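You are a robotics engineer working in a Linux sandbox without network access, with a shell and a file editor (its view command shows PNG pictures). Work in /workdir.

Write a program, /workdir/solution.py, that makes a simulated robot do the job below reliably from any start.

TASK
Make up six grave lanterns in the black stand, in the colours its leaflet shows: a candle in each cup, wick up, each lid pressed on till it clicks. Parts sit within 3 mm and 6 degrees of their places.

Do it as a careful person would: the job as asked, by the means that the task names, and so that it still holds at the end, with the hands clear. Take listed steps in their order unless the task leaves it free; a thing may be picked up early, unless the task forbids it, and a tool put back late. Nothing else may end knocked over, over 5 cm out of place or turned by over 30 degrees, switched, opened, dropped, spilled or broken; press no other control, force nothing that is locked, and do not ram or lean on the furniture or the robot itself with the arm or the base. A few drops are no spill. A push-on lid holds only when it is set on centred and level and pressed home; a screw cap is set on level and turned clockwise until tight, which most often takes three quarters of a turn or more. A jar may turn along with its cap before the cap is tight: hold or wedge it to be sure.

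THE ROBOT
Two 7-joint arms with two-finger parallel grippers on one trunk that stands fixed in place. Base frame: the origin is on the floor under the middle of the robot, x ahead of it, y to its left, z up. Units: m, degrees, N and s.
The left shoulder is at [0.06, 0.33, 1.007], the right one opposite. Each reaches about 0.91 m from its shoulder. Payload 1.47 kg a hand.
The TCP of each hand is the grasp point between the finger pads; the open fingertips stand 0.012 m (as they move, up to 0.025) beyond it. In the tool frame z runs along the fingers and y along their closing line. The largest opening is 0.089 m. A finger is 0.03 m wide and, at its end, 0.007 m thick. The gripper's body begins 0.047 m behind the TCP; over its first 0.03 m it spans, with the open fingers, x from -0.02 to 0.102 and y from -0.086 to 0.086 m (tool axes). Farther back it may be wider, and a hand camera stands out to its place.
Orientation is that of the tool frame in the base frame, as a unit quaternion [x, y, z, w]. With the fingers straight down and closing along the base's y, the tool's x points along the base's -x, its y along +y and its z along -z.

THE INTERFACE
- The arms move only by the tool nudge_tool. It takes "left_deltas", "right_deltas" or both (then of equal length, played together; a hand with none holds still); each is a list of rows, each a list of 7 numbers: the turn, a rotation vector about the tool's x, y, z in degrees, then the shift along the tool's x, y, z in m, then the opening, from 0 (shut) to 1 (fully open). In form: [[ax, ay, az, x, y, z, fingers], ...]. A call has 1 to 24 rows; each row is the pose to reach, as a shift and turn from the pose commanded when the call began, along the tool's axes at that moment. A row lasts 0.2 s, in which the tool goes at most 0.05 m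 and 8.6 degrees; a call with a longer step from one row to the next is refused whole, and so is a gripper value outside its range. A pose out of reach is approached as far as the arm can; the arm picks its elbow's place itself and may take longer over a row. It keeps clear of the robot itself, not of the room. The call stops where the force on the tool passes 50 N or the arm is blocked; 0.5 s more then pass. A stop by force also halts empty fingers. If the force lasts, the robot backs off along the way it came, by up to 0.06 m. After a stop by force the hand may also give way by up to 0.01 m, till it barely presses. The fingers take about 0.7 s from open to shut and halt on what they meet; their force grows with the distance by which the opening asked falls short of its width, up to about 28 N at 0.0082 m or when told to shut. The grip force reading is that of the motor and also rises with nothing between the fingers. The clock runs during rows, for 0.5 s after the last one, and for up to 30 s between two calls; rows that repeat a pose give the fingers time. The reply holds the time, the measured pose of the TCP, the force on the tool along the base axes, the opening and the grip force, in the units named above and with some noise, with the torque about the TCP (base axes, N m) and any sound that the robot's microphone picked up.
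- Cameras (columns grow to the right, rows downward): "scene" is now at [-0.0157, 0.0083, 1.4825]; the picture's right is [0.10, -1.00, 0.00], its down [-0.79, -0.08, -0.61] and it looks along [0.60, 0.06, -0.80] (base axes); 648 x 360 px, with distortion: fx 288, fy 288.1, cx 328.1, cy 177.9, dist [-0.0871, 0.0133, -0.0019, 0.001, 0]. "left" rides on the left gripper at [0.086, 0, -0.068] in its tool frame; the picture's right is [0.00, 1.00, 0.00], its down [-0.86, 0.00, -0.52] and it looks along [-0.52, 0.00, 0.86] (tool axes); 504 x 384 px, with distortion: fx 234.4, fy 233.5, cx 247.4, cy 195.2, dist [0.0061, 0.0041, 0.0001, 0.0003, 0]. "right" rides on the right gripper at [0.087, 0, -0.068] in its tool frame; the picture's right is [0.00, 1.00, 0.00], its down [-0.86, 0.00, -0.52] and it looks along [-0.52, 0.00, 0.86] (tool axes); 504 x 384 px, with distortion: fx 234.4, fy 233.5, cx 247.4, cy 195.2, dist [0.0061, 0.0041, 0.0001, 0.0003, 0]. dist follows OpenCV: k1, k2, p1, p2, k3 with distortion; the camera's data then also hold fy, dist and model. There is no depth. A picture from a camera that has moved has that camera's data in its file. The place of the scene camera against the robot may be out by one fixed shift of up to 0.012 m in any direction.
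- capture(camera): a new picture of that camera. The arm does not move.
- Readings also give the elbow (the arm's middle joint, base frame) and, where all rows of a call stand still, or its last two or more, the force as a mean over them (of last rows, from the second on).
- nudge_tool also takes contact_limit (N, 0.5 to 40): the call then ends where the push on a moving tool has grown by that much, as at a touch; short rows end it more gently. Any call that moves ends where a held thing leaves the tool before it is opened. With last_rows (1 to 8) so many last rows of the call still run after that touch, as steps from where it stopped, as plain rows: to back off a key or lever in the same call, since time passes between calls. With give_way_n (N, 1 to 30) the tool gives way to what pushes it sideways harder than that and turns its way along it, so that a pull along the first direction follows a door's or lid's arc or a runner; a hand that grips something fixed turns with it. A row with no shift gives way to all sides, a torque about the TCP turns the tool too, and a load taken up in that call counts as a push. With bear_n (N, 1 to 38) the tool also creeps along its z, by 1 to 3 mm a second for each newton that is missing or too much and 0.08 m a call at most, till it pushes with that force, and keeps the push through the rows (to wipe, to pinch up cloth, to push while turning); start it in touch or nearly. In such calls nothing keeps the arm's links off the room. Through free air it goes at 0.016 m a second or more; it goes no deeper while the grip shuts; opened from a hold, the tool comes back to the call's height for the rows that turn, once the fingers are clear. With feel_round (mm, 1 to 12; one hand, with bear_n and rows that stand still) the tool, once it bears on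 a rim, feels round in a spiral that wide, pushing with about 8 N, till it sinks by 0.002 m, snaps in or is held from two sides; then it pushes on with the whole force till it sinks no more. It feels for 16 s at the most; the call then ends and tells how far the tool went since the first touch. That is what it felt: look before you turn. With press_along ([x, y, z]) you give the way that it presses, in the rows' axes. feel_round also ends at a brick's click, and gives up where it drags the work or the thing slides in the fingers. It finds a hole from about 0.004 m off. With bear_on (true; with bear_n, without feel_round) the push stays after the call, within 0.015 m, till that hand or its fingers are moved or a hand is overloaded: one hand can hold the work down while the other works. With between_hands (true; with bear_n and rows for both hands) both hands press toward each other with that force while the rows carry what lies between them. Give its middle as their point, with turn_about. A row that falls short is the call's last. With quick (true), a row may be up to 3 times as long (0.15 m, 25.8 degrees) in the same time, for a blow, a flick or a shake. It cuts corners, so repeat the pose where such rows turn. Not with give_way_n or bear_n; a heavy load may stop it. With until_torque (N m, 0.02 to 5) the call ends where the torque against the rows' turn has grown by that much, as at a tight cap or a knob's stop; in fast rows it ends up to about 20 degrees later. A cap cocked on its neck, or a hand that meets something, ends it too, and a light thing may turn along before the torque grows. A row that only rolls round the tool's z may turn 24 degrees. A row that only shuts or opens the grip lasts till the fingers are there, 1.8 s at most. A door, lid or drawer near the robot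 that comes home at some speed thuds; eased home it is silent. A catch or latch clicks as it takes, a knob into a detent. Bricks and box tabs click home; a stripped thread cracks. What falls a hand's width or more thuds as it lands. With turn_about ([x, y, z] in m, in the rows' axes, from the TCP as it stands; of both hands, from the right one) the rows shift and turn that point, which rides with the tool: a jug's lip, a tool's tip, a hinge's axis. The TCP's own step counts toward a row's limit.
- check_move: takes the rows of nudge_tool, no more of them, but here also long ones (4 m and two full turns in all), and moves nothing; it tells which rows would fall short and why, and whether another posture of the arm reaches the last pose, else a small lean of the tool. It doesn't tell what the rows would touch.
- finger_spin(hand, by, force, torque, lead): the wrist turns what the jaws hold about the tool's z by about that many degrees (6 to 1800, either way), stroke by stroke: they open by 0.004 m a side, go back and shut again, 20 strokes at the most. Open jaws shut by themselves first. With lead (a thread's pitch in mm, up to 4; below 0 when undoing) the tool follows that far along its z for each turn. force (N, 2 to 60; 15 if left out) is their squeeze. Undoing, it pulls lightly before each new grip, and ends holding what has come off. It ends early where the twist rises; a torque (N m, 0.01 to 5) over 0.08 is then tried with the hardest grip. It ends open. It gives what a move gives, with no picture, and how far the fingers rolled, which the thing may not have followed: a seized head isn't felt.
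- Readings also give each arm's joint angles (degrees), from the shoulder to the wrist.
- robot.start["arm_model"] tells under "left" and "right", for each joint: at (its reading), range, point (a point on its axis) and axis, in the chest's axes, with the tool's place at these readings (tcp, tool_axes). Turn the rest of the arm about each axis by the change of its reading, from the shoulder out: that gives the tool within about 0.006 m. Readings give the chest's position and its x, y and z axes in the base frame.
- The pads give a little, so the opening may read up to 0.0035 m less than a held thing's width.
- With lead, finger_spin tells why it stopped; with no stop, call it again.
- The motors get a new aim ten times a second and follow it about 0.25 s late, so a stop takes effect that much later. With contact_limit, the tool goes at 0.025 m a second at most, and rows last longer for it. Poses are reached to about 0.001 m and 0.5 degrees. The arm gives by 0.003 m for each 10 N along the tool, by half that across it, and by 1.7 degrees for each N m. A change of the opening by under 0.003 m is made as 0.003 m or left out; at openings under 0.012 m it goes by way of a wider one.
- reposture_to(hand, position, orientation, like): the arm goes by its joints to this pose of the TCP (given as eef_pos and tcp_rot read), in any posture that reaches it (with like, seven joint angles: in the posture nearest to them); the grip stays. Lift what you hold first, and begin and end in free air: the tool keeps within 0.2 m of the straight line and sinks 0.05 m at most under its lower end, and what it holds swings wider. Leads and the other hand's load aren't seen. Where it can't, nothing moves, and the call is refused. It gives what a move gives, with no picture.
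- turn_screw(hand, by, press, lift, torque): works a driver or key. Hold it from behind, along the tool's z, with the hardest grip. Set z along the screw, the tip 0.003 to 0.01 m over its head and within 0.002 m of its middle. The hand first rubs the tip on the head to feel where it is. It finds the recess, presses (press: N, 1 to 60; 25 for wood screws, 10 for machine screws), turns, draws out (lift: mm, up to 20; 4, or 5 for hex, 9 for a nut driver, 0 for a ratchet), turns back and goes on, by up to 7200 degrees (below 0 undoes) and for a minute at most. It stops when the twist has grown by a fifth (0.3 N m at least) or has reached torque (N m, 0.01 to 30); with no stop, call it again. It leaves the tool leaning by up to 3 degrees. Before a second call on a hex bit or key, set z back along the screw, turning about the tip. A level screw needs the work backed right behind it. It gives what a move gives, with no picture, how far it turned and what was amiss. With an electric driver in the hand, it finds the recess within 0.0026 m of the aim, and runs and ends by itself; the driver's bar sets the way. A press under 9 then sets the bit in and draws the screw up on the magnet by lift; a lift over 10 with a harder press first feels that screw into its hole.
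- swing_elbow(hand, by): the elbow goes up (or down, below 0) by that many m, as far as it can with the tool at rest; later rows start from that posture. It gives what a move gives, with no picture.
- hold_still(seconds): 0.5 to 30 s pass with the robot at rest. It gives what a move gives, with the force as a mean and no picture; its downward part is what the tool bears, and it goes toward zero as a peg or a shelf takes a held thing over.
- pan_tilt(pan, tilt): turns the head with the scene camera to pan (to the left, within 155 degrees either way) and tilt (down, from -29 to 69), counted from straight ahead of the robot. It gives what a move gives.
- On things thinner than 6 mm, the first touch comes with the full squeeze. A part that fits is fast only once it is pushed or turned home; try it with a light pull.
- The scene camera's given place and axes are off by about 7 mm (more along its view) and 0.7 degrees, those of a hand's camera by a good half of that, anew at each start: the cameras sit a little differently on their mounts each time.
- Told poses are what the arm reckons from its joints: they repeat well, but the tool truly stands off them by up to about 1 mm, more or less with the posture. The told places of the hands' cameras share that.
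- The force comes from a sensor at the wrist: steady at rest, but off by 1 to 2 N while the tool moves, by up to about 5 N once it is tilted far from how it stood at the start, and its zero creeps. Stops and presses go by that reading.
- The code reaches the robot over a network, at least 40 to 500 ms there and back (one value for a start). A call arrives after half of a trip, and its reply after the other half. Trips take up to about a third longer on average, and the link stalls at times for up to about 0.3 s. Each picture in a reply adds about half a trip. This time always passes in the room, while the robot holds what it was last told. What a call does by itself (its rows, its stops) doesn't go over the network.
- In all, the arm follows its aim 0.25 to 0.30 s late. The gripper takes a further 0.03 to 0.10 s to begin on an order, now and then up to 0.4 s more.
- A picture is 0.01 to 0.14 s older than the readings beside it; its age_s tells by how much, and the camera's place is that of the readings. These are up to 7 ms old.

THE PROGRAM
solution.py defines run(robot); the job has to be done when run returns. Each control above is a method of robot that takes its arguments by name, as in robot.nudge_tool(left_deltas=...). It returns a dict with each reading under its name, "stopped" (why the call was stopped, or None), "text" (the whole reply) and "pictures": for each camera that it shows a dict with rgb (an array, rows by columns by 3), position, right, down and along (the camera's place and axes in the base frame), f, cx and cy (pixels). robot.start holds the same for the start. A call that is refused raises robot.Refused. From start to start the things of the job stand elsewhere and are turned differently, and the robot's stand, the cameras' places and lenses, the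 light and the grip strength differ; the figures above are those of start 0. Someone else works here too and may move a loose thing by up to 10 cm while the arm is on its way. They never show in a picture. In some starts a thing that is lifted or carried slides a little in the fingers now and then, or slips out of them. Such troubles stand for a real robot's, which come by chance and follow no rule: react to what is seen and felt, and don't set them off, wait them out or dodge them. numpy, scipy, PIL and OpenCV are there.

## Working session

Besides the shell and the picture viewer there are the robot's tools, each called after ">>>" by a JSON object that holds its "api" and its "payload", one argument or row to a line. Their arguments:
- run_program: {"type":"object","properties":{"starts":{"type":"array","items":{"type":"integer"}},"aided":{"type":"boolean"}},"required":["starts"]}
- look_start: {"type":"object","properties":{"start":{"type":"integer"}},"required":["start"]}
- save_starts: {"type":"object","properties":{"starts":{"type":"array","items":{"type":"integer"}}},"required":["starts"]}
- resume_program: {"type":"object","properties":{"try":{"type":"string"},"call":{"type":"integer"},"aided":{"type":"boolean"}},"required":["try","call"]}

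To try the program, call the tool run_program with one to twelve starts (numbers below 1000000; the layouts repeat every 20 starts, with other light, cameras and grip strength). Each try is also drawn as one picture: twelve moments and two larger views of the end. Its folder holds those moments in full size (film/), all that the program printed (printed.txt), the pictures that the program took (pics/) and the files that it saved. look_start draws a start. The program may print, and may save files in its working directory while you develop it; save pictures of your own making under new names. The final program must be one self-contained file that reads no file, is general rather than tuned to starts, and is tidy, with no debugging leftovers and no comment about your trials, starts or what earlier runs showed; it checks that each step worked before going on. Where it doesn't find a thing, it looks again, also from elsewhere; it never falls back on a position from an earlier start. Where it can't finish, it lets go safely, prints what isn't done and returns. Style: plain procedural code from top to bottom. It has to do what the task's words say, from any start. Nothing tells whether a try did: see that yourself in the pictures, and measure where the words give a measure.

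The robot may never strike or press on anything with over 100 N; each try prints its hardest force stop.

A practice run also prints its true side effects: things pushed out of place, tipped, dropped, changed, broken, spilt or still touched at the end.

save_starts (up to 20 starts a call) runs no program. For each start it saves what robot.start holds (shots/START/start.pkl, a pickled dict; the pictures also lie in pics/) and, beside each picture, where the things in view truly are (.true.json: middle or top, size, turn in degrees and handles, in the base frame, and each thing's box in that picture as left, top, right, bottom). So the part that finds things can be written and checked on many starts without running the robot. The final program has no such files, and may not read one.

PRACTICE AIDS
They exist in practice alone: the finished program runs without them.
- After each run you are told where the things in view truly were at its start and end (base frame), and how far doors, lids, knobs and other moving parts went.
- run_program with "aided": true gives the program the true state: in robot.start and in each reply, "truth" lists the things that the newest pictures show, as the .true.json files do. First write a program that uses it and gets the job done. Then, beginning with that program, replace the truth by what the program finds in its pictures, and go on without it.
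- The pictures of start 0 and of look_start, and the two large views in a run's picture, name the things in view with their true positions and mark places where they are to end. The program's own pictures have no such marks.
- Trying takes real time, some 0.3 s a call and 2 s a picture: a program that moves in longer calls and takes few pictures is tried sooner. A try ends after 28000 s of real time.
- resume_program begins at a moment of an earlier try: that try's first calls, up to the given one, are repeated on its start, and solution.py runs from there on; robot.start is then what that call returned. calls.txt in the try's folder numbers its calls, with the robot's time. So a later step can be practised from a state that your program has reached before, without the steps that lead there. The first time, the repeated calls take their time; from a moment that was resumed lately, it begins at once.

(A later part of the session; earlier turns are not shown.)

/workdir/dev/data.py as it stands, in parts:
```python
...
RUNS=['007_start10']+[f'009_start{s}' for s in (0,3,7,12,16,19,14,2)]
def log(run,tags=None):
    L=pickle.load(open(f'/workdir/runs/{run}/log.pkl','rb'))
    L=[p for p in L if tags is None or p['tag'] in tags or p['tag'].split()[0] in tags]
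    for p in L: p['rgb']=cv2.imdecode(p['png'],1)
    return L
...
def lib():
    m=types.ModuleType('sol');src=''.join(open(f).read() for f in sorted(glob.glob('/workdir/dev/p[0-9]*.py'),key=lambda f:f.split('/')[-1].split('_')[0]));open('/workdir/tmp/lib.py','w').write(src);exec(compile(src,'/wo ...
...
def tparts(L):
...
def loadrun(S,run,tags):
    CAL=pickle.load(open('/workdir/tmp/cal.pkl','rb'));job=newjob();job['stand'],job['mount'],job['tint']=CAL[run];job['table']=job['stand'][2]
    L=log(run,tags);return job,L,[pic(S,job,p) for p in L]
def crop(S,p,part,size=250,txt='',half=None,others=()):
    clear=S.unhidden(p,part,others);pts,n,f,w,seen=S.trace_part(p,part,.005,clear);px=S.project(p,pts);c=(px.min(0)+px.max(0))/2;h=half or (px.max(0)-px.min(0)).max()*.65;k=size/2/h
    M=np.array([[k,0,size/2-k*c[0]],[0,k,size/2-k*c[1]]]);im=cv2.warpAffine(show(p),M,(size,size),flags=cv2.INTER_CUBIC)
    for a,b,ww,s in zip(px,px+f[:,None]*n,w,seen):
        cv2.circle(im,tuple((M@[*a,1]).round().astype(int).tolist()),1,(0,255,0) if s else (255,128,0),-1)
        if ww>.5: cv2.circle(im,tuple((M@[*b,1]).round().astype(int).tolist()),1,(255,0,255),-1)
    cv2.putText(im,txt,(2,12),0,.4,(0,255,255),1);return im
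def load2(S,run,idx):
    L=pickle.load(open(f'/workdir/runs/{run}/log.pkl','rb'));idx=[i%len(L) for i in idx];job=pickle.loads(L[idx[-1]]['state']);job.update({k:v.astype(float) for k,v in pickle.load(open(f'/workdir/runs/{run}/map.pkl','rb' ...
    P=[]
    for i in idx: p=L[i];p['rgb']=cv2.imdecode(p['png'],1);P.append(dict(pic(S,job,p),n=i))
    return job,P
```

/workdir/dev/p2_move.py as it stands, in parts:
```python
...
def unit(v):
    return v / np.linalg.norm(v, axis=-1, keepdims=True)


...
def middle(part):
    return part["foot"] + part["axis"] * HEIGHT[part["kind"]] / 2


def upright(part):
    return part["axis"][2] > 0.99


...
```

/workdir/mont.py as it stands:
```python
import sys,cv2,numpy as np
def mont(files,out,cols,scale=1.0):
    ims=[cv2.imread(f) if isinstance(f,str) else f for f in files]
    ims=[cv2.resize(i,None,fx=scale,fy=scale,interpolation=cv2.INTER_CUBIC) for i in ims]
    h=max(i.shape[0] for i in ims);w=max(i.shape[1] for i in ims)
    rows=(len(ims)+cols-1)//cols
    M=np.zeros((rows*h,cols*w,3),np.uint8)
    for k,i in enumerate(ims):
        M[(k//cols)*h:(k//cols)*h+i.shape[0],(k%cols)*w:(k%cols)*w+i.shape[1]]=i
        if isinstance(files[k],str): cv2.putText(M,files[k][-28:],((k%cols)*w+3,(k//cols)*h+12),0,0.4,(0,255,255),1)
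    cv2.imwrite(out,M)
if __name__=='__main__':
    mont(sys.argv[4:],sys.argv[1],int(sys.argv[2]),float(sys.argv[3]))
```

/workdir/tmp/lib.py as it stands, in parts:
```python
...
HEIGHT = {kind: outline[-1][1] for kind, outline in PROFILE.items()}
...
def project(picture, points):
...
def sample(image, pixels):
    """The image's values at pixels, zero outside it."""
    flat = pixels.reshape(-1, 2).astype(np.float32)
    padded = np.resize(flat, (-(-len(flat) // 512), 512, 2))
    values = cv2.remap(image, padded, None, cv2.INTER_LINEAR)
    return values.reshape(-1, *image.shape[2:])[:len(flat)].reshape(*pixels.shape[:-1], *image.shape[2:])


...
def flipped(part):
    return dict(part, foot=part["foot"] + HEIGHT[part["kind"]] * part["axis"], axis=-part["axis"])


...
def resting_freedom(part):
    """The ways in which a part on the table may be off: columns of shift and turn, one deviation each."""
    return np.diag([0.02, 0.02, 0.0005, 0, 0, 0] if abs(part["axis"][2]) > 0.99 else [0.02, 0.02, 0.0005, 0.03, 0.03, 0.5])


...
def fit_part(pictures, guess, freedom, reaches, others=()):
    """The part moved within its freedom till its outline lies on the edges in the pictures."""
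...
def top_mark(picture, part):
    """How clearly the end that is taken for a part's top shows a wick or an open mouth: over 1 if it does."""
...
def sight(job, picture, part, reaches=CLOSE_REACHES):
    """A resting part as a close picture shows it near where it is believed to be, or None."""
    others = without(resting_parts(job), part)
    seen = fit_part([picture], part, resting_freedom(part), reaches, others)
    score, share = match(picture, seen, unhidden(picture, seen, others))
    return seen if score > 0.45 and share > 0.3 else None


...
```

```bash
cd /workdir; ls runs; sed -n '/=== ASSEMBLE/,$p' runs/014_start21/trace.txt | cut -c1-170 | head -150
```

```text
002_start1
003_start3
004_start3
005_start3
006_start10
007_start10
008_start10
009_start0
009_start12
009_start14
009_start16
009_start19
009_start2
009_start3
009_start7
010_start21
010_start24
011_start21
012_start21
012_start24
013_start21
013_start24
014_start21
014_start24
=== ASSEMBLE
make_handy  gold@(547.5,-216.4,778.5)^[ 0.  0. -1.] s1.00 -> None
  choose_grip  gold@(547.5,-216.4,778.5)^[ 0.  0. -1.] s1.00 -> [0.000 right h13/l0]
  pick_up  right gold@(547.5,-216.4,778.5)^[ 0.  0. -1.] s1.00 h13/l0 -> True | 
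    sight -> gold@(547.5,-216.2,778.5)^[ 0.  0. -1.] s1.00 | (-0.0,0.2,-0.0) m0.98/1.00 pic48
    guarded True left 0.3 [-0.1, -0.1, 0.1] t 435.9 J [-126  -29  138  120   30   41  -20]
    sight -> gold@(547.3,-216.5,778.3)^[ 0.  0. -1.] s1.00 | (-0.2,-0.3,-0.2) m0.95/0.96 pic49
  hand_over  right -> None
    guarded True left -0.3 [0.5, -0.2, 0.5] t 475.0 J [-70  81  99 143  17  17  -4]
  recover  left -> None
    set_down  left -> True | 
      guarded False left 9.4 [0.2, 0.5, 0.6] t 514.8 J [-52  68  65  81 -62  71  10]
  recover  right -> None
make_handy  white@(845.2,-248.1,766.1)^[0.52 0.85 0.03] s1.00 -> None
  sight -> white@(877.9,-192.5,767.4)^[-0.51 -0.86 -0.01] s1.00 | (-0.5,0.9,-0.7) m0.91/1.00 pic52
  top_mark pic52 white@(877.9,-192.5,767.4)^[-0.51 -0.86 -0.01] s1.00 -> 1.282
  choose_grip  white@(877.9,-192.5,767.4)^[-0.51 -0.86 -0.01] s1.00 -> [4.763 right h59/l45]
  pick_up  right white@(877.9,-192.5,767.4)^[-0.51 -0.86 -0.01] s1.00 h59/l45 -> True | 
    sight -> white@(877.9,-193.4,767.1)^[-0.52 -0.85 -0.01] s1.00 | (0.1,-1.0,-0.4) m1.00/1.00 pic53
    guarded True left -0.7 [1.1, 1.4, 0.5] t 538.2 J [-26  95  83  44 -52  51 -57]
    sight -> white@(877.9,-193.2,766.4)^[-0.52 -0.86  0.  ] s1.00 | (-0.0,0.3,-0.7) m0.93/1.00 pic54
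  recover  left -> None
  recover  right -> None
    set_down  right -> True | 
      guarded False left 9.8 [1.0, 0.5, 1.2] t 554.9 J [-42  70  65  82 -23  91  61]
make_handy  red@(522.7,456.0,774.4)^[ 0.91 -0.42  0.06] s0.99 -> None
  sight -> red@(521.5,456.5,774.0)^[ 0.91 -0.42  0.07] s0.99 | (-1.2,0.5,-0.4) m1.00/1.00 pic56
  top_mark pic56 red@(521.5,456.5,774.0)^[ 0.91 -0.42  0.07] s0.99 -> 1.375
  choose_grip  red@(521.5,456.5,774.0)^[ 0.91 -0.42  0.07] s0.99 -> [4.960 left h-25/l40]
  pick_up  left red@(521.5,456.5,774.0)^[ 0.91 -0.42  0.07] s0.99 h-25/l40 -> True | 
    sight -> red@(522.3,456.6,774.1)^[ 0.9  -0.42  0.07] s0.99 | (0.9,0.1,0.1) m0.98/1.00 pic57
    guarded True left 0.2 [0.3, 0.3, 0.5] t 579.0 J [-102   74   70  133  -97   25    8]
    sight -> red@(521.9,456.3,774.1)^[ 0.91 -0.41  0.06] s0.99 | (-0.4,-0.3,0.1) m0.74/0.96 pic58
  recover  left -> None
    set_down  left -> True | 
      guarded False left 10.2 [0.4, 0.0, 0.7] t 592.8 J [-110   74   74  138  -80   32  -16]
  recover  right -> None
make_handy  white@(615.2,324.4,767.8)^[ 0.32  0.95 -0.02] s1.00 -> None
  sight -> white@(614.3,323.0,767.7)^[ 0.32  0.95 -0.02] s1.00 | (-0.9,-1.3,-0.2) m0.99/1.00 pic60
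  top_mark pic60 white@(614.3,323.0,767.7)^[ 0.32  0.95 -0.02] s1.00 -> 2.284
  choose_grip  white@(614.3,323.0,767.7)^[ 0.32  0.95 -0.02] s1.00 -> [3.272 left h71/l-30]
  pick_up  left white@(614.3,323.0,767.7)^[ 0.32  0.95 -0.02] s1.00 h71/l-30 -> True | 
    sight -> white@(614.7,323.1,767.4)^[ 0.33  0.94 -0.01] s1.00 | (0.4,0.0,-0.3) m0.97/1.00 pic61
    guarded True left -0.4 [0.3, 0.0, 0.6] t 612.8 J [-53  65  59  83 -27  71  75]
    sight -> white@(614.6,322.9,768.2)^[0.33 0.94 0.  ] s1.00 | (-0.1,-0.1,0.9) m0.97/0.90 pic62
  recover  left -> None
    set_down  left -> True | 
      !! slid pic 63 (1.1,0.5,6.2) 5.8 deg
      guarded False left 6.5 [0.3, 0.4, -0.4] t 629.9 J [ -6  61  27  65 -59 105 147]
  recover  right -> None
make_handy  yellow@(733.8,243.4,775.1)^[-0.19  0.98  0.03] s0.97 -> None
  sight -> yellow@(733.5,241.8,773.9)^[-0.18  0.98  0.07] s0.97 | (-0.3,-1.5,-1.1) m0.92/1.00 pic64
  top_mark pic64 yellow@(733.5,241.8,773.9)^[-0.18  0.98  0.07] s0.97 -> 0.759
  choose_grip  yellow@(720.7,310.5,778.5)^[ 0.18 -0.98 -0.07] s0.97 -> [4.799 left h-79/l15]
  pick_up  left yellow@(720.7,310.5,778.5)^[ 0.18 -0.98 -0.07] s0.97 h-79/l15 -> True | 
    sight -> yellow@(719.9,316.1,778.9)^[ 0.2  -0.98 -0.08] s0.97 | (-0.8,5.5,0.3) m0.90/1.00 pic65
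    guarded True left -0.4 [0.1, 0.2, 0.1] t 651.2 J [-40  77  74  73 -61  69 -54]
    sight -> yellow@(719.6,314.2,779.3)^[ 0.2  -0.98 -0.08] s0.97 | (-0.3,-1.9,0.4) m0.72/0.97 pic66
  recover  left -> None
    set_down  left -> True | 
      !! slid pic 67 (-2.3,0.0,1.5) 2.7 deg
      guarded False left 9.6 [0.4, 0.8, 1.1] t 666.7 J [-62  69  71 101 -68  49  -7]
  recover  right -> None
make_handy  gold@(504.9,-30.5,778.6)^[ 0.  0. -1.] s1.00 -> None
  choose_grip  gold@(504.9,-30.5,778.6)^[ 0.  0. -1.] s1.00 -> [0.001 right h14/l0]
  pick_up  right gold@(504.9,-30.5,778.6)^[ 0.  0. -1.] s1.00 h14/l0 -> True | 
    sight -> gold@(505.1,-29.9,778.6)^[ 0.  0. -1.] s1.00 | (0.2,0.6,-0.1) m0.99/1.00 pic68
    guarded True left 0.5 [0.5, 0.1, 0.2] t 689.3 J [-16  45  57 109 -48  53  51]
    sight -> gold@(504.4,-30.2,778.4)^[ 0.  0. -1.] s1.00 | (-0.7,-0.3,-0.2) m0.95/1.00 pic69
  hand_over  right -> None
    guarded True left 0.0 [0.6, 0.0, 0.4] t 725.6 J [-70  82  99 144  17  16  -5]
  recover  left -> None
    set_down  left -> True | 
      !! travel failed  left (464.6,-56.6,823.7) h-44/l-0
      guarded False left 8.8 [0.7, 0.3, 0.4] t 769.5 J [-10  52  61 107 -55  57  35]
  recover  right -> None
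make_handy  red@(483.6,468.5,776.2)^[ 0.81 -0.58  0.  ] s0.99 -> None
  choose_grip  red@(483.6,468.5,776.2)^[ 0.81 -0.58  0.  ] s0.99 -> [3.277 left h-36/l5]
  pick_up  left red@(483.6,468.5,776.2)^[ 0.81 -0.58  0.  ] s0.99 h-36/l5 -> True | 
    sight -> red@(479.9,465.9,774.2)^[ 0.8  -0.6   0.05] s0.99 | (-3.7,-2.5,-1.9) m0.99/1.00 pic72
    guarded True left 0.1 [0.2, 0.3, 0.1] t 785.8 J [-89  52  76 128 -63  53 -10]
    sight -> red@(479.2,465.9,773.7)^[ 0.8  -0.6   0.07] s0.99 | (-0.7,-0.0,-0.5) m0.92/0.96 pic73
  recover  left -> None
    set_down  left -> True | 
      guarded False left 10.2 [0.5, 0.3, 0.6] t 801.0 J [-82  43  70 126 -57  50  29]
  recover  right -> None
make_handy  yellow@(652.1,373.1,776.2)^[ 0.8 -0.6 -0. ] s0.97 -> None
  choose_grip  yellow@(652.1,373.1,776.2)^[ 0.8 -0.6 -0. ] s0.97 -> [3.161 left h-37/l5]
  pick_up  left yellow@(652.1,373.1,776.2)^[ 0.8 -0.6 -0. ] s0.97 h-37/l5 -> True | 
    sight -> yellow@(654.9,368.9,778.6)^[ 0.79 -0.6  -0.07] s0.97 | (2.8,-4.2,2.5) m0.78/1.00 pic75
    guarded True left 0.1 [0.8, 0.4, 0.4] t 815.8 J [-47  63  65  88 -60  64  -8]
    sight -> yellow@(654.2,369.0,779.3)^[ 0.8  -0.6  -0.08] s0.97 | (-0.7,0.1,0.6) m0.83/0.97 pic76
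  recover  left -> None
    set_down  left -> True | 
      guarded False left 9.5 [0.6, 0.3, -0.3] t 827.5 J [-37  56  53  88 -58  57  62]
  recover  right -> None
make_handy  red@(477.1,445.9,776.2)^[1.   0.06 0.  ] s0.99 -> None
  choose_grip  red@(477.1,445.9,776.2)^[1.   0.06 0.  ] s0.99 -> [3.190 left h4/l0]
  pick_up  left red@(477.1,445.9,776.2)^[1.   0.06 0.  ] s0.99 h4/l0 -> True | 
    sight -> red@(475.8,444.9,774.3)^[1.   0.06 0.05] s0.99 | (-1.3,-0.9,-1.9) m0.99/1.00 pic78
    guarded True left -0.8 [0.5, 0.4, 0.5] t 842.4 J [-80  43  69 124 -54  52  26]
    sight -> red@(475.5,446.0,774.2)^[1.   0.05 0.07] s0.99 | (-0.3,1.0,-0.1) m0.87/0.94 pic79
  recover  left -> None
    set_down  left -> True | 
      guarded False left 9.7 [0.8, 0.4, 0.3] t 853.1 J [-78  44  68 122 -52  56  26]
  recover  right -> None
make_handy  yellow@(673.6,310.6,776.2)^[0.87 0.5  0.  ] s0.97 -> None
  choose_grip  yellow@(673.6,310.6,776.2)^[0.87 0.5  0.  ] s0.97 -> [3.011 left h30/l0]
  pick_up  left yellow@(673.6,310.6,776.2)^[0.87 0.5  0.  ] s0.97 h30/l0 -> True | 
    sight -> yellow@(675.9,308.5,778.7)^[ 0.86  0.5  -0.07] s0.97 | (2.3,-2.1,2.5) m0.84/1.00 pic81
    guarded True left -0.2 [0.8, 0.3, 0.2] t 864.6 J [-33  61  52  76 -48  67  54]
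    sight -> yellow@(675.6,307.5,778.9)^[ 0.86  0.51 -0.07] s0.97 | (-0.3,-1.0,0.2) m0.76/0.97 pic82
  recover  left -> None
    set_down  left -> True | 
      guarded False left 10.4 [0.8, 0.2, 0.2] t 874.0 J [-40  54  53  89 -52  59  59]
  recover  right -> None
make_handy  red@(477.1,445.0,776.2)^[1.   0.08 0.  ] s0.99 -> None
  choose_grip  red@(477.1,445.0,776.2)^[1.   0.08 0.  ] s0.99 -> [3.180 left h5/l0]
  pick_up  left red@(477.1,445.0,776.2)^[1.   0.08 0.  ] s0.99 h5/l0 -> True | 
    sight -> red@(476.2,446.6,774.1)^[0.99 0.09 0.06] s0.99 | (-0.9,1.5,-2.0) m0.99/1.00 pic84
    guarded True left 0.2 [0.7, 0.2, -0.1] t 886.5 J [-80  41  68 125 -52  51  26]
    sight -> red@(475.8,447.4,774.1)^[0.99 0.08 0.07] s0.99 | (-0.4,0.8,0.0) m0.87/0.96 pic85
  recover  left -> None
    set_down  left -> True | 
      !! slid pic 86 (0.4,-0.1,-1.9) 0.4 deg
      guarded False left 8.8 [0.9, 0.3, -0.8] t 897.9 J [-76  42  66 121 -50  55  24]
  recover  right -> None
make_handy  yellow@(650.4,333.3,776.2)^[0.85 0.53 0.  ] s0.97 -> None
  choose_grip  yellow@(650.4,333.3,776.2)^[0.85 0.53 0.  ] s0.97 -> [3.011 left h32/l0]
  pick_up  left yellow@(650.4,333.3,776.2)^[0.85 0.53 0.  ] s0.97 h32/l0 -> False | !!
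    sight -> None | (0.0,0.0,0.0) m0.08/1.00 pic87 !!
    look_around  left (682.5,353.6,787.5) -> None
      review  pics[88, 89, 90] -> None | missing [] min 0.88 [red@(477.2,444.7,776.2)^[1.   0.09 0.  ] s0.99 yellow@(669.0,312.7,779.9)^[ 0.81  0.58 -0.1 ] s0.98]
  recover  left -> None
  recover  right -> None
make_handy  red@(477.2,444.7,776.2)^[1.   0.09 0.  ] s0.99 -> None
  choose_grip  red@(477.2,444.7,776.2)^[1.   0.09 0.  ] s0.99 -> [3.175 left h5/l0]
  pick_up  left red@(477.2,444.7,776.2)^[1.   0.09 0.  ] s0.99 h5/l0 -> True | 
    sight -> red@(474.9,445.8,774.2)^[0.99 0.1  0.06] s0.99 | (-2.3,1.1,-2.0) m1.00/1.00 pic91
    guarded True left -0.4 [0.5, 0.1, 0.1] t 931.0 J [-77  37  65 126 -48  48  24]
    sight -> red@(474.4,446.2,774.1)^[0.99 0.09 0.07] s0.99 | (-0.5,0.4,-0.1) m0.86/0.96 pic92
  recover  left -> None
    set_down  left -> True | 
      guarded False left 9.9 [0.4, 0.2, 0.3] t 944.8 J [-74  38  63 122 -46  52  22]
  recover  right -> None
make_handy  yellow@(669.0,312.7,779.9)^[ 0.81  0.58 -0.1 ] s0.98 -> None
  sight -> yellow@(727.7,354.9,773.5)^[-0.81 -0.58  0.08] s0.98 | (2.1,1.6,0.6) m0.98/0.81 pic94
  top_mark pic94 yellow@(727.7,354.9,773.5)^[-0.81 -0.58  0.08] s0.98 -> -0.626
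  choose_grip  yellow@(671.0,314.3,779.2)^[ 0.81  0.58 -0.08] s0.98 -> [3.018 left h36/l0]
  pick_up  left yellow@(671.0,314.3,779.2)^[ 0.81  0.58 -0.08] s0.98 h36/l0 -> True | 
```

```bash
cd /workdir; sed -n '/=== ASSEMBLE/,$p' runs/014_start21/trace.txt | cut -c1-170 | sed -n '150,400p' | grep -v "^    \|recover\|choose_grip" | head -50; echo; echo ======24; sed -n '/=== ASSEMBLE/,$p' runs/014_start24/trace.txt | cut -c1-170 | grep -v "guarded True\|recover" | head -110
```

```text
  pick_up  left yellow@(671.0,314.3,779.2)^[ 0.81  0.58 -0.08] s0.98 h36/l0 -> True | 
make_handy  red@(477.1,445.1,776.2)^[1.   0.08 0.  ] s0.99 -> None
  pick_up  left red@(477.1,445.1,776.2)^[1.   0.08 0.  ] s0.99 h5/l0 -> False | !!
make_handy  yellow@(658.5,326.5,778.7)^[ 0.84  0.54 -0.06] s0.96 -> None
  !! unreachable left [(643.5,300.7,878.8) h-120/l-20] [-98.   7.  85. 115. -13.  62.  67.]
  sight -> yellow@(719.1,365.8,773.8)^[-0.84 -0.54  0.08] s0.96 | (1.8,1.6,-0.6) m0.98/0.92 pic102
  top_mark pic102 yellow@(719.1,365.8,773.8)^[-0.84 -0.54  0.08] s0.96 -> 2.066
  pick_up  left yellow@(719.1,365.8,773.8)^[-0.84 -0.54  0.08] s0.96 h33/l0 -> True | 
make_handy  red@(477.2,423.2,775.0)^[1.   0.03 0.04] s0.94 -> None
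  sight -> red@(474.9,424.0,774.2)^[1.   0.02 0.06] s0.94 | (-2.4,0.7,-0.8) m0.99/0.90 pic106
  top_mark pic106 red@(474.9,424.0,774.2)^[1.   0.02 0.06] s0.94 -> 2.089
  pick_up  left red@(474.9,424.0,774.2)^[1.   0.02 0.06] s0.94 h1/l10 -> True | 
make_handy  yellow@(734.3,345.4,776.2)^[-0.87 -0.5  -0.  ] s0.96 -> None
  pick_up  left yellow@(734.3,345.4,776.2)^[-0.87 -0.5  -0.  ] s0.96 h30/l0 -> False | !!
make_handy  red@(544.2,433.7,779.6)^[-0.96  0.27 -0.11] s1.00 -> None
  sight -> red@(475.1,454.0,773.2)^[ 0.96 -0.27  0.08] s1.00 | (-2.2,1.2,1.1) m1.00/0.97 pic114
  top_mark pic114 red@(475.1,454.0,773.2)^[ 0.96 -0.27  0.08] s1.00 -> 2.862
  pick_up  left red@(475.1,454.0,773.2)^[ 0.96 -0.27  0.08] s1.00 h-16/l5 -> True | 
make_handy  yellow@(691.1,282.5,779.7)^[ 0.83  0.55 -0.1 ] s0.98 -> None
  sight -> yellow@(751.4,322.3,773.4)^[-0.83 -0.55  0.09] s0.98 | (2.1,1.6,0.3) m0.97/1.00 pic118
  top_mark pic118 yellow@(751.4,322.3,773.4)^[-0.83 -0.55  0.09] s0.98 -> 0.213
  pick_up  left yellow@(693.2,283.9,779.4)^[ 0.83  0.55 -0.09] s0.98 h33/l15 -> True | 
make_handy  red@(477.1,445.1,776.2)^[1.   0.08 0.  ] s1.00 -> None
  pick_up  left red@(477.1,445.1,776.2)^[1.   0.08 0.  ] s1.00 h5/l0 -> True | 
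make_handy  yellow@(652.5,373.7,776.2)^[ 0.78 -0.62  0.  ] s0.98 -> None
  pick_up  left yellow@(652.5,373.7,776.2)^[ 0.78 -0.62  0.  ] s0.98 h-38/l5 -> False | !!
make_handy  yellow@(648.1,360.5,778.0)^[ 0.79 -0.61 -0.05] s0.98 -> None
  pick_up  left yellow@(648.1,360.5,778.0)^[ 0.79 -0.61 -0.05] s0.98 h-38/l10 -> True | 
make_handy  red@(477.1,445.0,776.2)^[1.   0.08 0.  ] s1.00 -> None
  pick_up  left red@(477.1,445.0,776.2)^[1.   0.08 0.  ] s1.00 h5/l0 -> True | 
make_handy  yellow@(648.9,368.0,776.2)^[ 0.89 -0.46  0.  ] s0.98 -> None
  pick_up  left yellow@(648.9,368.0,776.2)^[ 0.89 -0.46  0.  ] s0.98 h-27/l0 -> True | 
make_handy  red@(477.1,445.4,776.2)^[1.   0.07 0.  ] s1.00 -> None
  pick_up  left red@(477.1,445.4,776.2)^[1.   0.07 0.  ] s1.00 h4/l0 -> False | !!
make_handy  yellow@(671.3,315.5,776.2)^[0.93 0.36 0.  ] s0.98 -> None
  pick_up  left yellow@(671.3,315.5,776.2)^[0.93 0.36 0.  ] s0.98 h21/l0 -> True | 
make_handy  red@(478.3,421.6,774.9)^[1.   0.03 0.04] s0.97 -> None
  sight -> red@(476.0,422.6,774.3)^[1.   0.03 0.06] s0.97 | (-2.3,1.1,-0.7) m0.97/0.89 pic142
  top_mark pic142 red@(476.0,422.6,774.3)^[1.   0.03 0.06] s0.97 -> 1.998
  pick_up  left red@(476.0,422.6,774.3)^[1.   0.03 0.06] s0.97 h2/l40 -> True | 
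make_handy  yellow@(671.1,315.9,776.2)^[0.94 0.35 0.  ] s0.98 -> None
  pick_up  left yellow@(671.1,315.9,776.2)^[0.94 0.35 0.  ] s0.98 h20/l0 -> True | 
make_handy  red@(480.3,462.9,776.2)^[ 0.9  -0.43  0.  ] s0.97 -> None
  pick_up  left red@(480.3,462.9,776.2)^[ 0.9  -0.43  0.  ] s0.97 h-25/l5 -> False | !!
make_handy  red@(474.4,454.6,774.3)^[ 0.89 -0.46  0.05] s0.97 -> None
  pick_up  left red@(474.4,454.6,774.3)^[ 0.89 -0.46  0.05] s0.97 h-27/l5 -> True | 
make_handy  red@(477.1,445.5,776.2)^[1.   0.07 0.  ] s0.97 -> None
  pick_up  left red@(477.1,445.5,776.2)^[1.   0.07 0.  ] s0.97 h4/l0 -> True | 
make_handy  red@(477.1,445.3,776.2)^[1.   0.08 0.  ] s0.97 -> None
  pick_up  left red@(477.1,445.3,776.2)^[1.   0.08 0.  ] s0.97 h4/l0 -> True | 

======24
=== ASSEMBLE
make_handy  gold@(604.6,-250.9,772.9)^[ 0.  0. -1.] s0.99 -> None
  choose_grip  gold@(604.6,-250.9,772.9)^[ 0.  0. -1.] s0.99 -> [0.000 right h8/l0]
  pick_up  right gold@(604.6,-250.9,772.9)^[ 0.  0. -1.] s0.99 h8/l0 -> True | 
    sight -> gold@(604.9,-250.7,772.9)^[ 0.  0. -1.] s0.99 | (0.3,0.2,0.0) m0.96/1.00 pic46
    sight -> gold@(604.0,-250.9,772.6)^[ 0.  0. -1.] s0.99 | (-0.9,-0.2,-0.3) m0.96/0.96 pic47
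  hand_over  right -> None
    set_down  left -> True | 
      guarded False left 10.7 [-0.1, 0.2, 1.0] t 491.8 J [-54  66  68  90 -64  69   3]
make_handy  red@(831.2,378.9,770.7)^[ 0.5   0.87 -0.03] s0.94 -> None
  sight -> red@(867.3,440.8,767.3)^[-0.5  -0.86  0.06] s0.94 | (1.4,1.1,-1.1) m1.00/0.97 pic50
  top_mark pic50 red@(867.3,440.8,767.3)^[-0.5  -0.86  0.06] s0.94 -> 0.777
  choose_grip  red@(832.4,380.3,771.5)^[ 0.5   0.86 -0.06] s0.94 -> [20.226 left h60/l35]
make_handy  red@(832.4,380.3,771.5)^[ 0.5   0.86 -0.06] s0.94 -> None
  choose_grip  red@(832.4,380.3,771.5)^[ 0.5   0.86 -0.06] s0.94 -> [20.226 left h60/l35]
make_handy  red@(832.4,380.3,771.5)^[ 0.5   0.86 -0.06] s0.94 -> None
  choose_grip  red@(832.4,380.3,771.5)^[ 0.5   0.86 -0.06] s0.94 -> [20.226 left h60/l35]
make_handy  red@(832.4,380.3,771.5)^[ 0.5   0.86 -0.06] s0.94 -> None
  choose_grip  red@(832.4,380.3,771.5)^[ 0.5   0.86 -0.06] s0.94 -> [20.226 left h60/l35]
make_handy  red@(832.4,380.3,771.5)^[ 0.5   0.86 -0.06] s0.94 -> None
  choose_grip  red@(832.4,380.3,771.5)^[ 0.5   0.86 -0.06] s0.94 -> [20.226 left h60/l35]
make_handy  red@(832.4,380.3,771.5)^[ 0.5   0.86 -0.06] s0.94 -> None
  choose_grip  red@(832.4,380.3,771.5)^[ 0.5   0.86 -0.06] s0.94 -> [20.226 left h60/l35]
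make_handy  white@(465.9,300.5,761.6)^[0.66 0.75 0.01] s1.00 -> None
  sight -> white@(465.1,299.7,762.7)^[ 0.65  0.76 -0.03] s1.00 | (-0.8,-0.7,1.2) m0.96/1.00 pic51
  top_mark pic51 white@(465.1,299.7,762.7)^[ 0.65  0.76 -0.03] s1.00 -> 0.219
  choose_grip  white@(506.9,348.2,760.9)^[-0.65 -0.76  0.03] s1.00 -> [1.875 left h49/l45]
  pick_up  left white@(506.9,348.2,760.9)^[-0.65 -0.76  0.03] s1.00 h49/l45 -> True | 
    sight -> white@(507.7,348.3,760.7)^[-0.66 -0.75  0.03] s1.00 | (0.8,0.1,-0.2) m1.00/1.00 pic52
    sight -> white@(507.6,348.7,760.3)^[-0.66 -0.75  0.04] s1.00 | (-0.0,0.5,-0.4) m0.98/1.00 pic53
    set_down  left -> True | 
      guarded False left 10.5 [0.2, 0.3, 1.0] t 528.7 J [-93  54  73 147 -24  18 109]
make_handy  yellow@(486.1,40.3,772.6)^[-0.16  0.99 -0.07] s0.98 -> None
  sight -> yellow@(474.0,110.4,767.8)^[ 0.17 -0.98  0.06] s0.98 | (-1.2,1.2,0.2) m0.91/1.00 pic55
  top_mark pic55 yellow@(474.0,110.4,767.8)^[ 0.17 -0.98  0.06] s0.98 -> 0.759
  choose_grip  yellow@(485.7,41.6,772.3)^[-0.17  0.98 -0.06] s0.98 -> [7.320 left h-80/l30]
  pick_up  left yellow@(485.7,41.6,772.3)^[-0.17  0.98 -0.06] s0.98 h-80/l30 -> True | 
    sight -> yellow@(486.1,40.1,772.1)^[-0.15  0.99 -0.06] s0.98 | (0.4,-1.5,-0.2) m0.96/1.00 pic56
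    sight -> yellow@(485.8,40.2,772.1)^[-0.14  0.99 -0.06] s0.98 | (-0.3,0.1,0.0) m0.80/0.98 pic57
    set_down  left -> True | 
      guarded False left 8.0 [0.2, 0.5, 0.9] t 570.5 J [-19  38  64 129 -81  58 126]
make_handy  gold@(460.7,-29.5,772.8)^[ 0.  0. -1.] s1.00 -> None
  choose_grip  gold@(460.7,-29.5,772.8)^[ 0.  0. -1.] s1.00 -> [0.006 right h67/l0]
  pick_up  right gold@(460.7,-29.5,772.8)^[ 0.  0. -1.] s1.00 h67/l0 -> True | 
    sight -> gold@(460.9,-29.5,772.7)^[ 0.  0. -1.] s1.00 | (0.2,0.1,-0.1) m0.95/1.00 pic59
    sight -> gold@(460.3,-30.6,771.8)^[ 0.  0. -1.] s1.00 | (-0.6,-1.1,-0.9) m0.90/0.96 pic60
  hand_over  right -> None
    !! slid pic 61 (-1.3,0.1,-3.2) 0.3 deg
    set_down  left -> True | 
      guarded False left 9.1 [-0.2, 0.3, 0.4] t 669.3 J [-11  54  62 107 -57  58   5]
make_handy  yellow@(495.5,79.2,770.5)^[-0.9  -0.44  0.  ] s0.98 -> None
  choose_grip  yellow@(495.5,79.2,770.5)^[-0.9  -0.44  0.  ] s0.98 -> [1.038 left h26/l45]
  pick_up  left yellow@(495.5,79.2,770.5)^[-0.9  -0.44  0.  ] s0.98 h26/l45 -> True | 
    sight -> yellow@(495.9,75.7,770.9)^[-0.9  -0.44 -0.01] s0.98 | (0.4,-3.5,0.4) m0.86/1.00 pic63
    sight -> yellow@(496.4,75.7,771.7)^[-0.9  -0.43 -0.05] s0.98 | (0.6,-0.1,0.8) m0.79/0.96 pic64
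    set_down  left -> True | 
      guarded False left 10.6 [0.2, 0.6, 0.6] t 703.5 J [  9  50  54 102 -70  96 -24]
choose_move  0 [0 1 2] -> left seat1 cost0.2 blue@(702.9,313.7,743.8) s0.96
pick_up  left blue@(702.9,313.7,743.8) s0.96 h-11/l5 -> True | 
  sight -> blue@(703.2,313.5,743.6) s0.96 | (0.3,-0.2,-0.2) m0.86/1.00 pic66
  sight -> blue@(702.5,313.5,743.2) s0.96 | (-0.6,0.0,-0.4) m0.81/0.92 pic67
put_in  left 1 h-56/l5 -> True | 
  locate_seat  pics[68] 1 -> (647.7,40.4,790.0) | (-0.2,0.1,0.0) q1.00
  lower_in  left (647.7,40.4,790.0) h-56/l5 -> True | 
    guarded False left 3.5 [0.1, 0.3, 0.9] t 732.1 J [-10  55  55  80 -45  64  -8]
  seated  pics[69] blue@(647.7,40.4,790.0) -> True | 
choose_move  0 [0 2] -> left seat0 cost0.3 red@(488.9,428.6,743.7) s1.00
pick_up  left red@(488.9,428.6,743.7) s1.00 h-7/l5 -> True | 
  sight -> red@(489.5,428.9,743.4) s1.00 | (0.6,0.2,-0.3) m0.87/1.00 pic70
  sight -> red@(488.2,428.9,743.2) s1.00 | (-1.3,0.0,-0.3) m0.81/0.93 pic71
put_in  left 0 h-60/l5 -> True | 
  locate_seat  pics[72] 0 -> (651.7,120.5,790.0) | (0.0,0.3,0.0) q1.00
  lower_in  left (651.7,120.5,790.0) h-60/l5 -> True | 
    guarded False left 3.3 [0.3, -0.5, 1.4] t 765.1 J [-21  50  55  88 -42  60 -17]
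  seated  pics[73] red@(651.7,120.5,790.0) -> True | 
choose_move  0 [2] -> left seat2 cost0.6 red@(660.7,217.7,742.6) s0.85
pick_up  left red@(660.7,217.7,742.6) s0.85 h-51/l5 -> True | 
  sight -> red@(660.3,217.3,742.4) s0.85 | (-0.4,-0.4,-0.1) m0.87/1.00 pic74
  sight -> red@(659.8,218.0,742.5) s0.85 | (-0.5,0.8,0.1) m0.79/0.92 pic75
put_in  left 2 h-62/l5 -> True | 
  locate_seat  pics[76] 2 -> (643.8,-39.4,790.0) | (-0.2,0.2,0.0) q1.00
  lower_in  left (643.8,-39.4,790.0) h-62/l5 -> True | 
  seated  pics[77] red@(643.8,-39.4,790.0) -> True | 
choose_move  0 [3 4 5] -> right seat5 cost0.1 yellow@(464.1,63.9,744.0) s0.98
pick_up  right yellow@(464.1,63.9,744.0) s0.98 h44/l10 -> False | !!
  sight -> yellow@(464.3,62.8,743.7) s0.98 | (0.1,-1.1,-0.3) m0.87/1.00 pic78
  top_mark pic78 yellow@(464.3,62.8,743.7) s0.98 -> -0.287
make_handy  yellow@(464.3,62.8,813.7)^[-0. -0. -1.] s0.98 -> None
  choose_grip  yellow@(464.3,62.8,813.7)^[-0. -0. -1.] s0.98 -> [0.000 left h-33/l0]
  pick_up  left yellow@(464.3,62.8,813.7)^[-0. -0. -1.] s0.98 h-33/l0 -> False | !!
    sight -> yellow@(463.1,62.1,813.8)^[ 0.  0. -1.] s0.98 | (-1.2,-0.7,0.0) m0.84/1.00 pic79
    sight -> None | (0.0,0.0,0.0) m0.42/0.91 pic80 !!
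make_handy  yellow@(463.1,62.1,813.8)^[ 0.  0. -1.] s0.98 -> None
  choose_grip  yellow@(463.1,62.1,813.8)^[ 0.  0. -1.] s0.98 -> [0.000 right h44/l0]
  pick_up  right yellow@(463.1,62.1,813.8)^[ 0.  0. -1.] s0.98 h44/l0 -> True | 
    sight -> yellow@(462.5,61.1,813.7)^[ 0.  0. -1.] s0.98 | (-0.5,-1.1,-0.0) m0.84/1.00 pic81
    sight -> yellow@(460.5,59.9,813.8)^[ 0.  0. -1.] s0.98 | (-2.0,-1.2,0.1) m0.49/0.73 pic82
  hand_over  right -> None
    set_down  left -> True | 
      !! slid pic 84 (-1.2,-0.3,1.5) 0.3 deg
      guarded False left 9.0 [0.1, 0.2, 1.4] t 939.7 J [-37  58  61  91 -55  66  50]
choose_move  0 [3 4 5] -> left seat3 cost0.1 yellow@(656.0,255.9,744.0) s0.98
pick_up  left yellow@(656.0,255.9,744.0) s0.98 h-7/l10 -> True | 
  sight -> yellow@(657.1,255.7,743.9) s0.98 | (1.1,-0.2,-0.1) m0.92/1.00 pic85
  top_mark pic85 yellow@(657.1,255.7,743.9) s0.98 -> 5.002
  sight -> yellow@(657.2,256.0,743.2) s0.98 | (0.1,0.3,-0.7) m0.80/0.94 pic86
put_in  left 3 h-12/l10 -> True | 
  locate_seat  pics[87] 3 -> (571.3,124.2,766.0) | (-0.5,0.1,0.0) q1.00
  lower_in  left (571.3,124.2,766.0) h-12/l10 -> True | 
    guarded False left 4.1 [-0.2, 0.6, 1.0] t 966.1 J [-38  48  69 114 -63  52  51]
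```

```bash
cd /workdir; awk '{print}' runs/014_start21/calls.txt | cut -c1-200 | awk -F'[ :]+' '1' | grep -n "" | sed -n '1,3p'; grep -E " 7[3-6][0-9]\.[0-9]" runs/014_start21/calls.txt | cut -c1-220
```

```text
1:1 1.0 s nudge_tool
2:2 4.2 s reposture_to
3:3 6.1 s nudge_tool
405 730.5 s nudge_tool
406 735.9 s nudge_tool
407 741.4 s nudge_tool
408 743.0 s nudge_tool
409 746.6 s nudge_tool
410 748.3 s nudge_tool
411 749.3 s reposture_to
412 754.8 s nudge_tool
413 755.8 s nudge_tool
414 756.9 s reposture_to
415 757.0 s check_move
416 762.5 s nudge_tool
417 763.7 s nudge_tool
418 763.8 s check_move
419 765.4 s nudge_tool
420 765.5 s capture
421 766.9 s nudge_tool
422 769.5 s nudge_tool
```

```bash
cd /workdir/dev; cat > t9.py <<'E'
from data import *
S=lib();ims=[]
for run,idx in(('014_start21',[52,53,54,60,61,62]),('014_start24',[51,52,53])):
    for i in idx:
        job,P=load2(S,run,[i]);p=P[0]
        c=[q for q in job['loose'] if q['kind']=='candle' and not S.upright(q)]
        q=min(c,key=lambda q:np.linalg.norm(q['foot']-p['tool'][0]));q=S.sight(job,p,q,(.014,*S.CLOSE_REACHES))
        t='%d %.1f %.1f'%(i,S.top_mark(p,q),S.top_mark(p,S.flipped(q)));print(run,t);ims.append(crop(S,p,q,300,t))
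cv2.imwrite('/workdir/tmp/a.png',np.vstack([np.hstack(ims[k:k+3]) for k in(0,3,6)]))
E
rm -f ../tmp/*.png; python t9.py
```

```text
014_start21 52 1.3 -0.1
014_start21 53 0.0 -0.4
014_start21 54 0.7 -0.1
014_start21 60 2.3 0.1
014_start21 61 5.4 0.0
014_start21 62 0.3 -0.1
014_start24 51 0.2 -0.1
014_start24 52 1.2 -0.2
014_start24 53 0.0 -0.1
```

View /workdir/tmp/a.png

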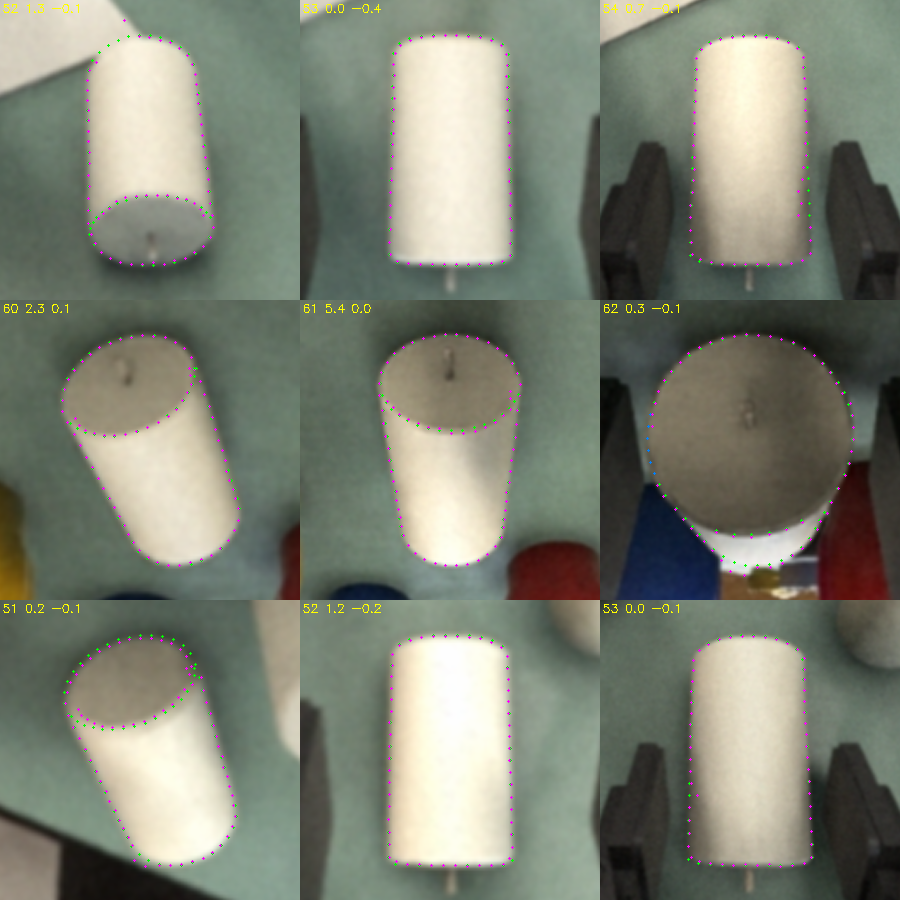

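```bash
cd /workdir/dev; cat > t9.py <<'E'
from data import *
S=lib();ims=[]
def mark(picture,part,off=0):
    top = part["foot"] + S.HEIGHT[part["kind"]] * part["axis"]
    across = S.unit(np.cross(part["axis"], picture["eye"] - top) + 1e-6)
    wick = top +off*across+ np.linspace(0.001, 0.008, 8)[:, None, None] * part["axis"] + np.arange(-11, 12)[:, None] * 0.0005 * across
    light = np.log(S.sample(picture["image"], S.project(picture, wick))[...,0]+6).reshape(2,4,-1).mean(1)
    a,b=light[:,:-12]-light[:,6:-6],light[:,12:]-light[:,6:-6]
    return np.maximum(np.minimum(a,b),np.minimum(-a,-b)).max() / 0.05
for run,idx in(('014_start21',[52,53,54,60,61,62]),('014_start24',[51,52,53])):
    for i in idx:
        job,P=load2(S,run,[i]);p=P[0]
        c=[q for q in job['loose'] if q['kind']=='candle' and not S.upright(q)]
        q=min(c,key=lambda q:np.linalg.norm(q['foot']-p['tool'][0]));q=S.sight(job,p,q,(.014,*S.CLOSE_REACHES))
        print(run,'%d %.1f %.1f'%(i,mark(p,q),mark(p,S.flipped(q))), 'facing %.2f'%(q['axis']@S.unit(p['eye']-S.middle(q))))
print(set(p['tag'].split()[0] for p in log(RUNS[1])))
for run in RUNS:
    job,L,P=loadrun(S,run,['hover']);o=[];n=[]
    for l,p in zip(L,P):
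        c=[q for q in tparts([l]) if q['kind']=='candle' and np.linalg.norm((q['foot']-p['tool'][0])[:2])<.02]
        if c:
            q=S.fit_part([p],c[0],S.resting_freedom(c[0]),S.CLOSE_REACHES);o.append(mark(p,q));n+=[mark(p,q,.009),mark(p,q,-.009)]
    print(run,np.round(o,1),np.round(max(n+[0]),1))
E
python t9.py
```

```text
014_start21 52 3.4 0.1 facing 0.66
014_start21 53 6.8 0.1 facing 0.05
014_start21 54 7.6 0.2 facing 0.10
014_start21 60 2.6 0.1 facing 0.75
014_start21 61 6.3 0.1 facing 0.75
014_start21 62 0.6 0.3 facing 0.98
014_start24 51 0.5 0.0 facing 0.72
014_start24 52 7.7 0.2 facing 0.11
014_start24 53 7.7 0.2 facing 0.17
{'lifted', 'pressed', 'end', 'after', 'survey', 'hover', 'approach', 'above', 'scene', 'calib', 'gripped', 'extra'}
007_start10 [11.8  9.   9.  12.5 11.6] 0.3
009_start0 [11.2  8.7  8.2 11.  10.9 10.3] 0.6
009_start3 [ 9.6  8.6  9.2 12.1 14.  12.7] 0.3
009_start7 [ 8.8 10.3  9.7 12.5 12.5 12.5] 0.2
009_start12 [11.7  8.9 11.7 11.4  8.8  5.9  4.1  6. ] 0.5
009_start16 [12.   6.7  6.7  8.5 12.4 13. ] 0.3
009_start19 [10.3  8.  10.4  8.7  9.1  6.5] 0.4
009_start14 [13.7 11.8 12.4  6.2  8.4  8.9] 0.4
009_start2 [10.8 11.7  9.6  9.  12.2  7.7] 0.7
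```

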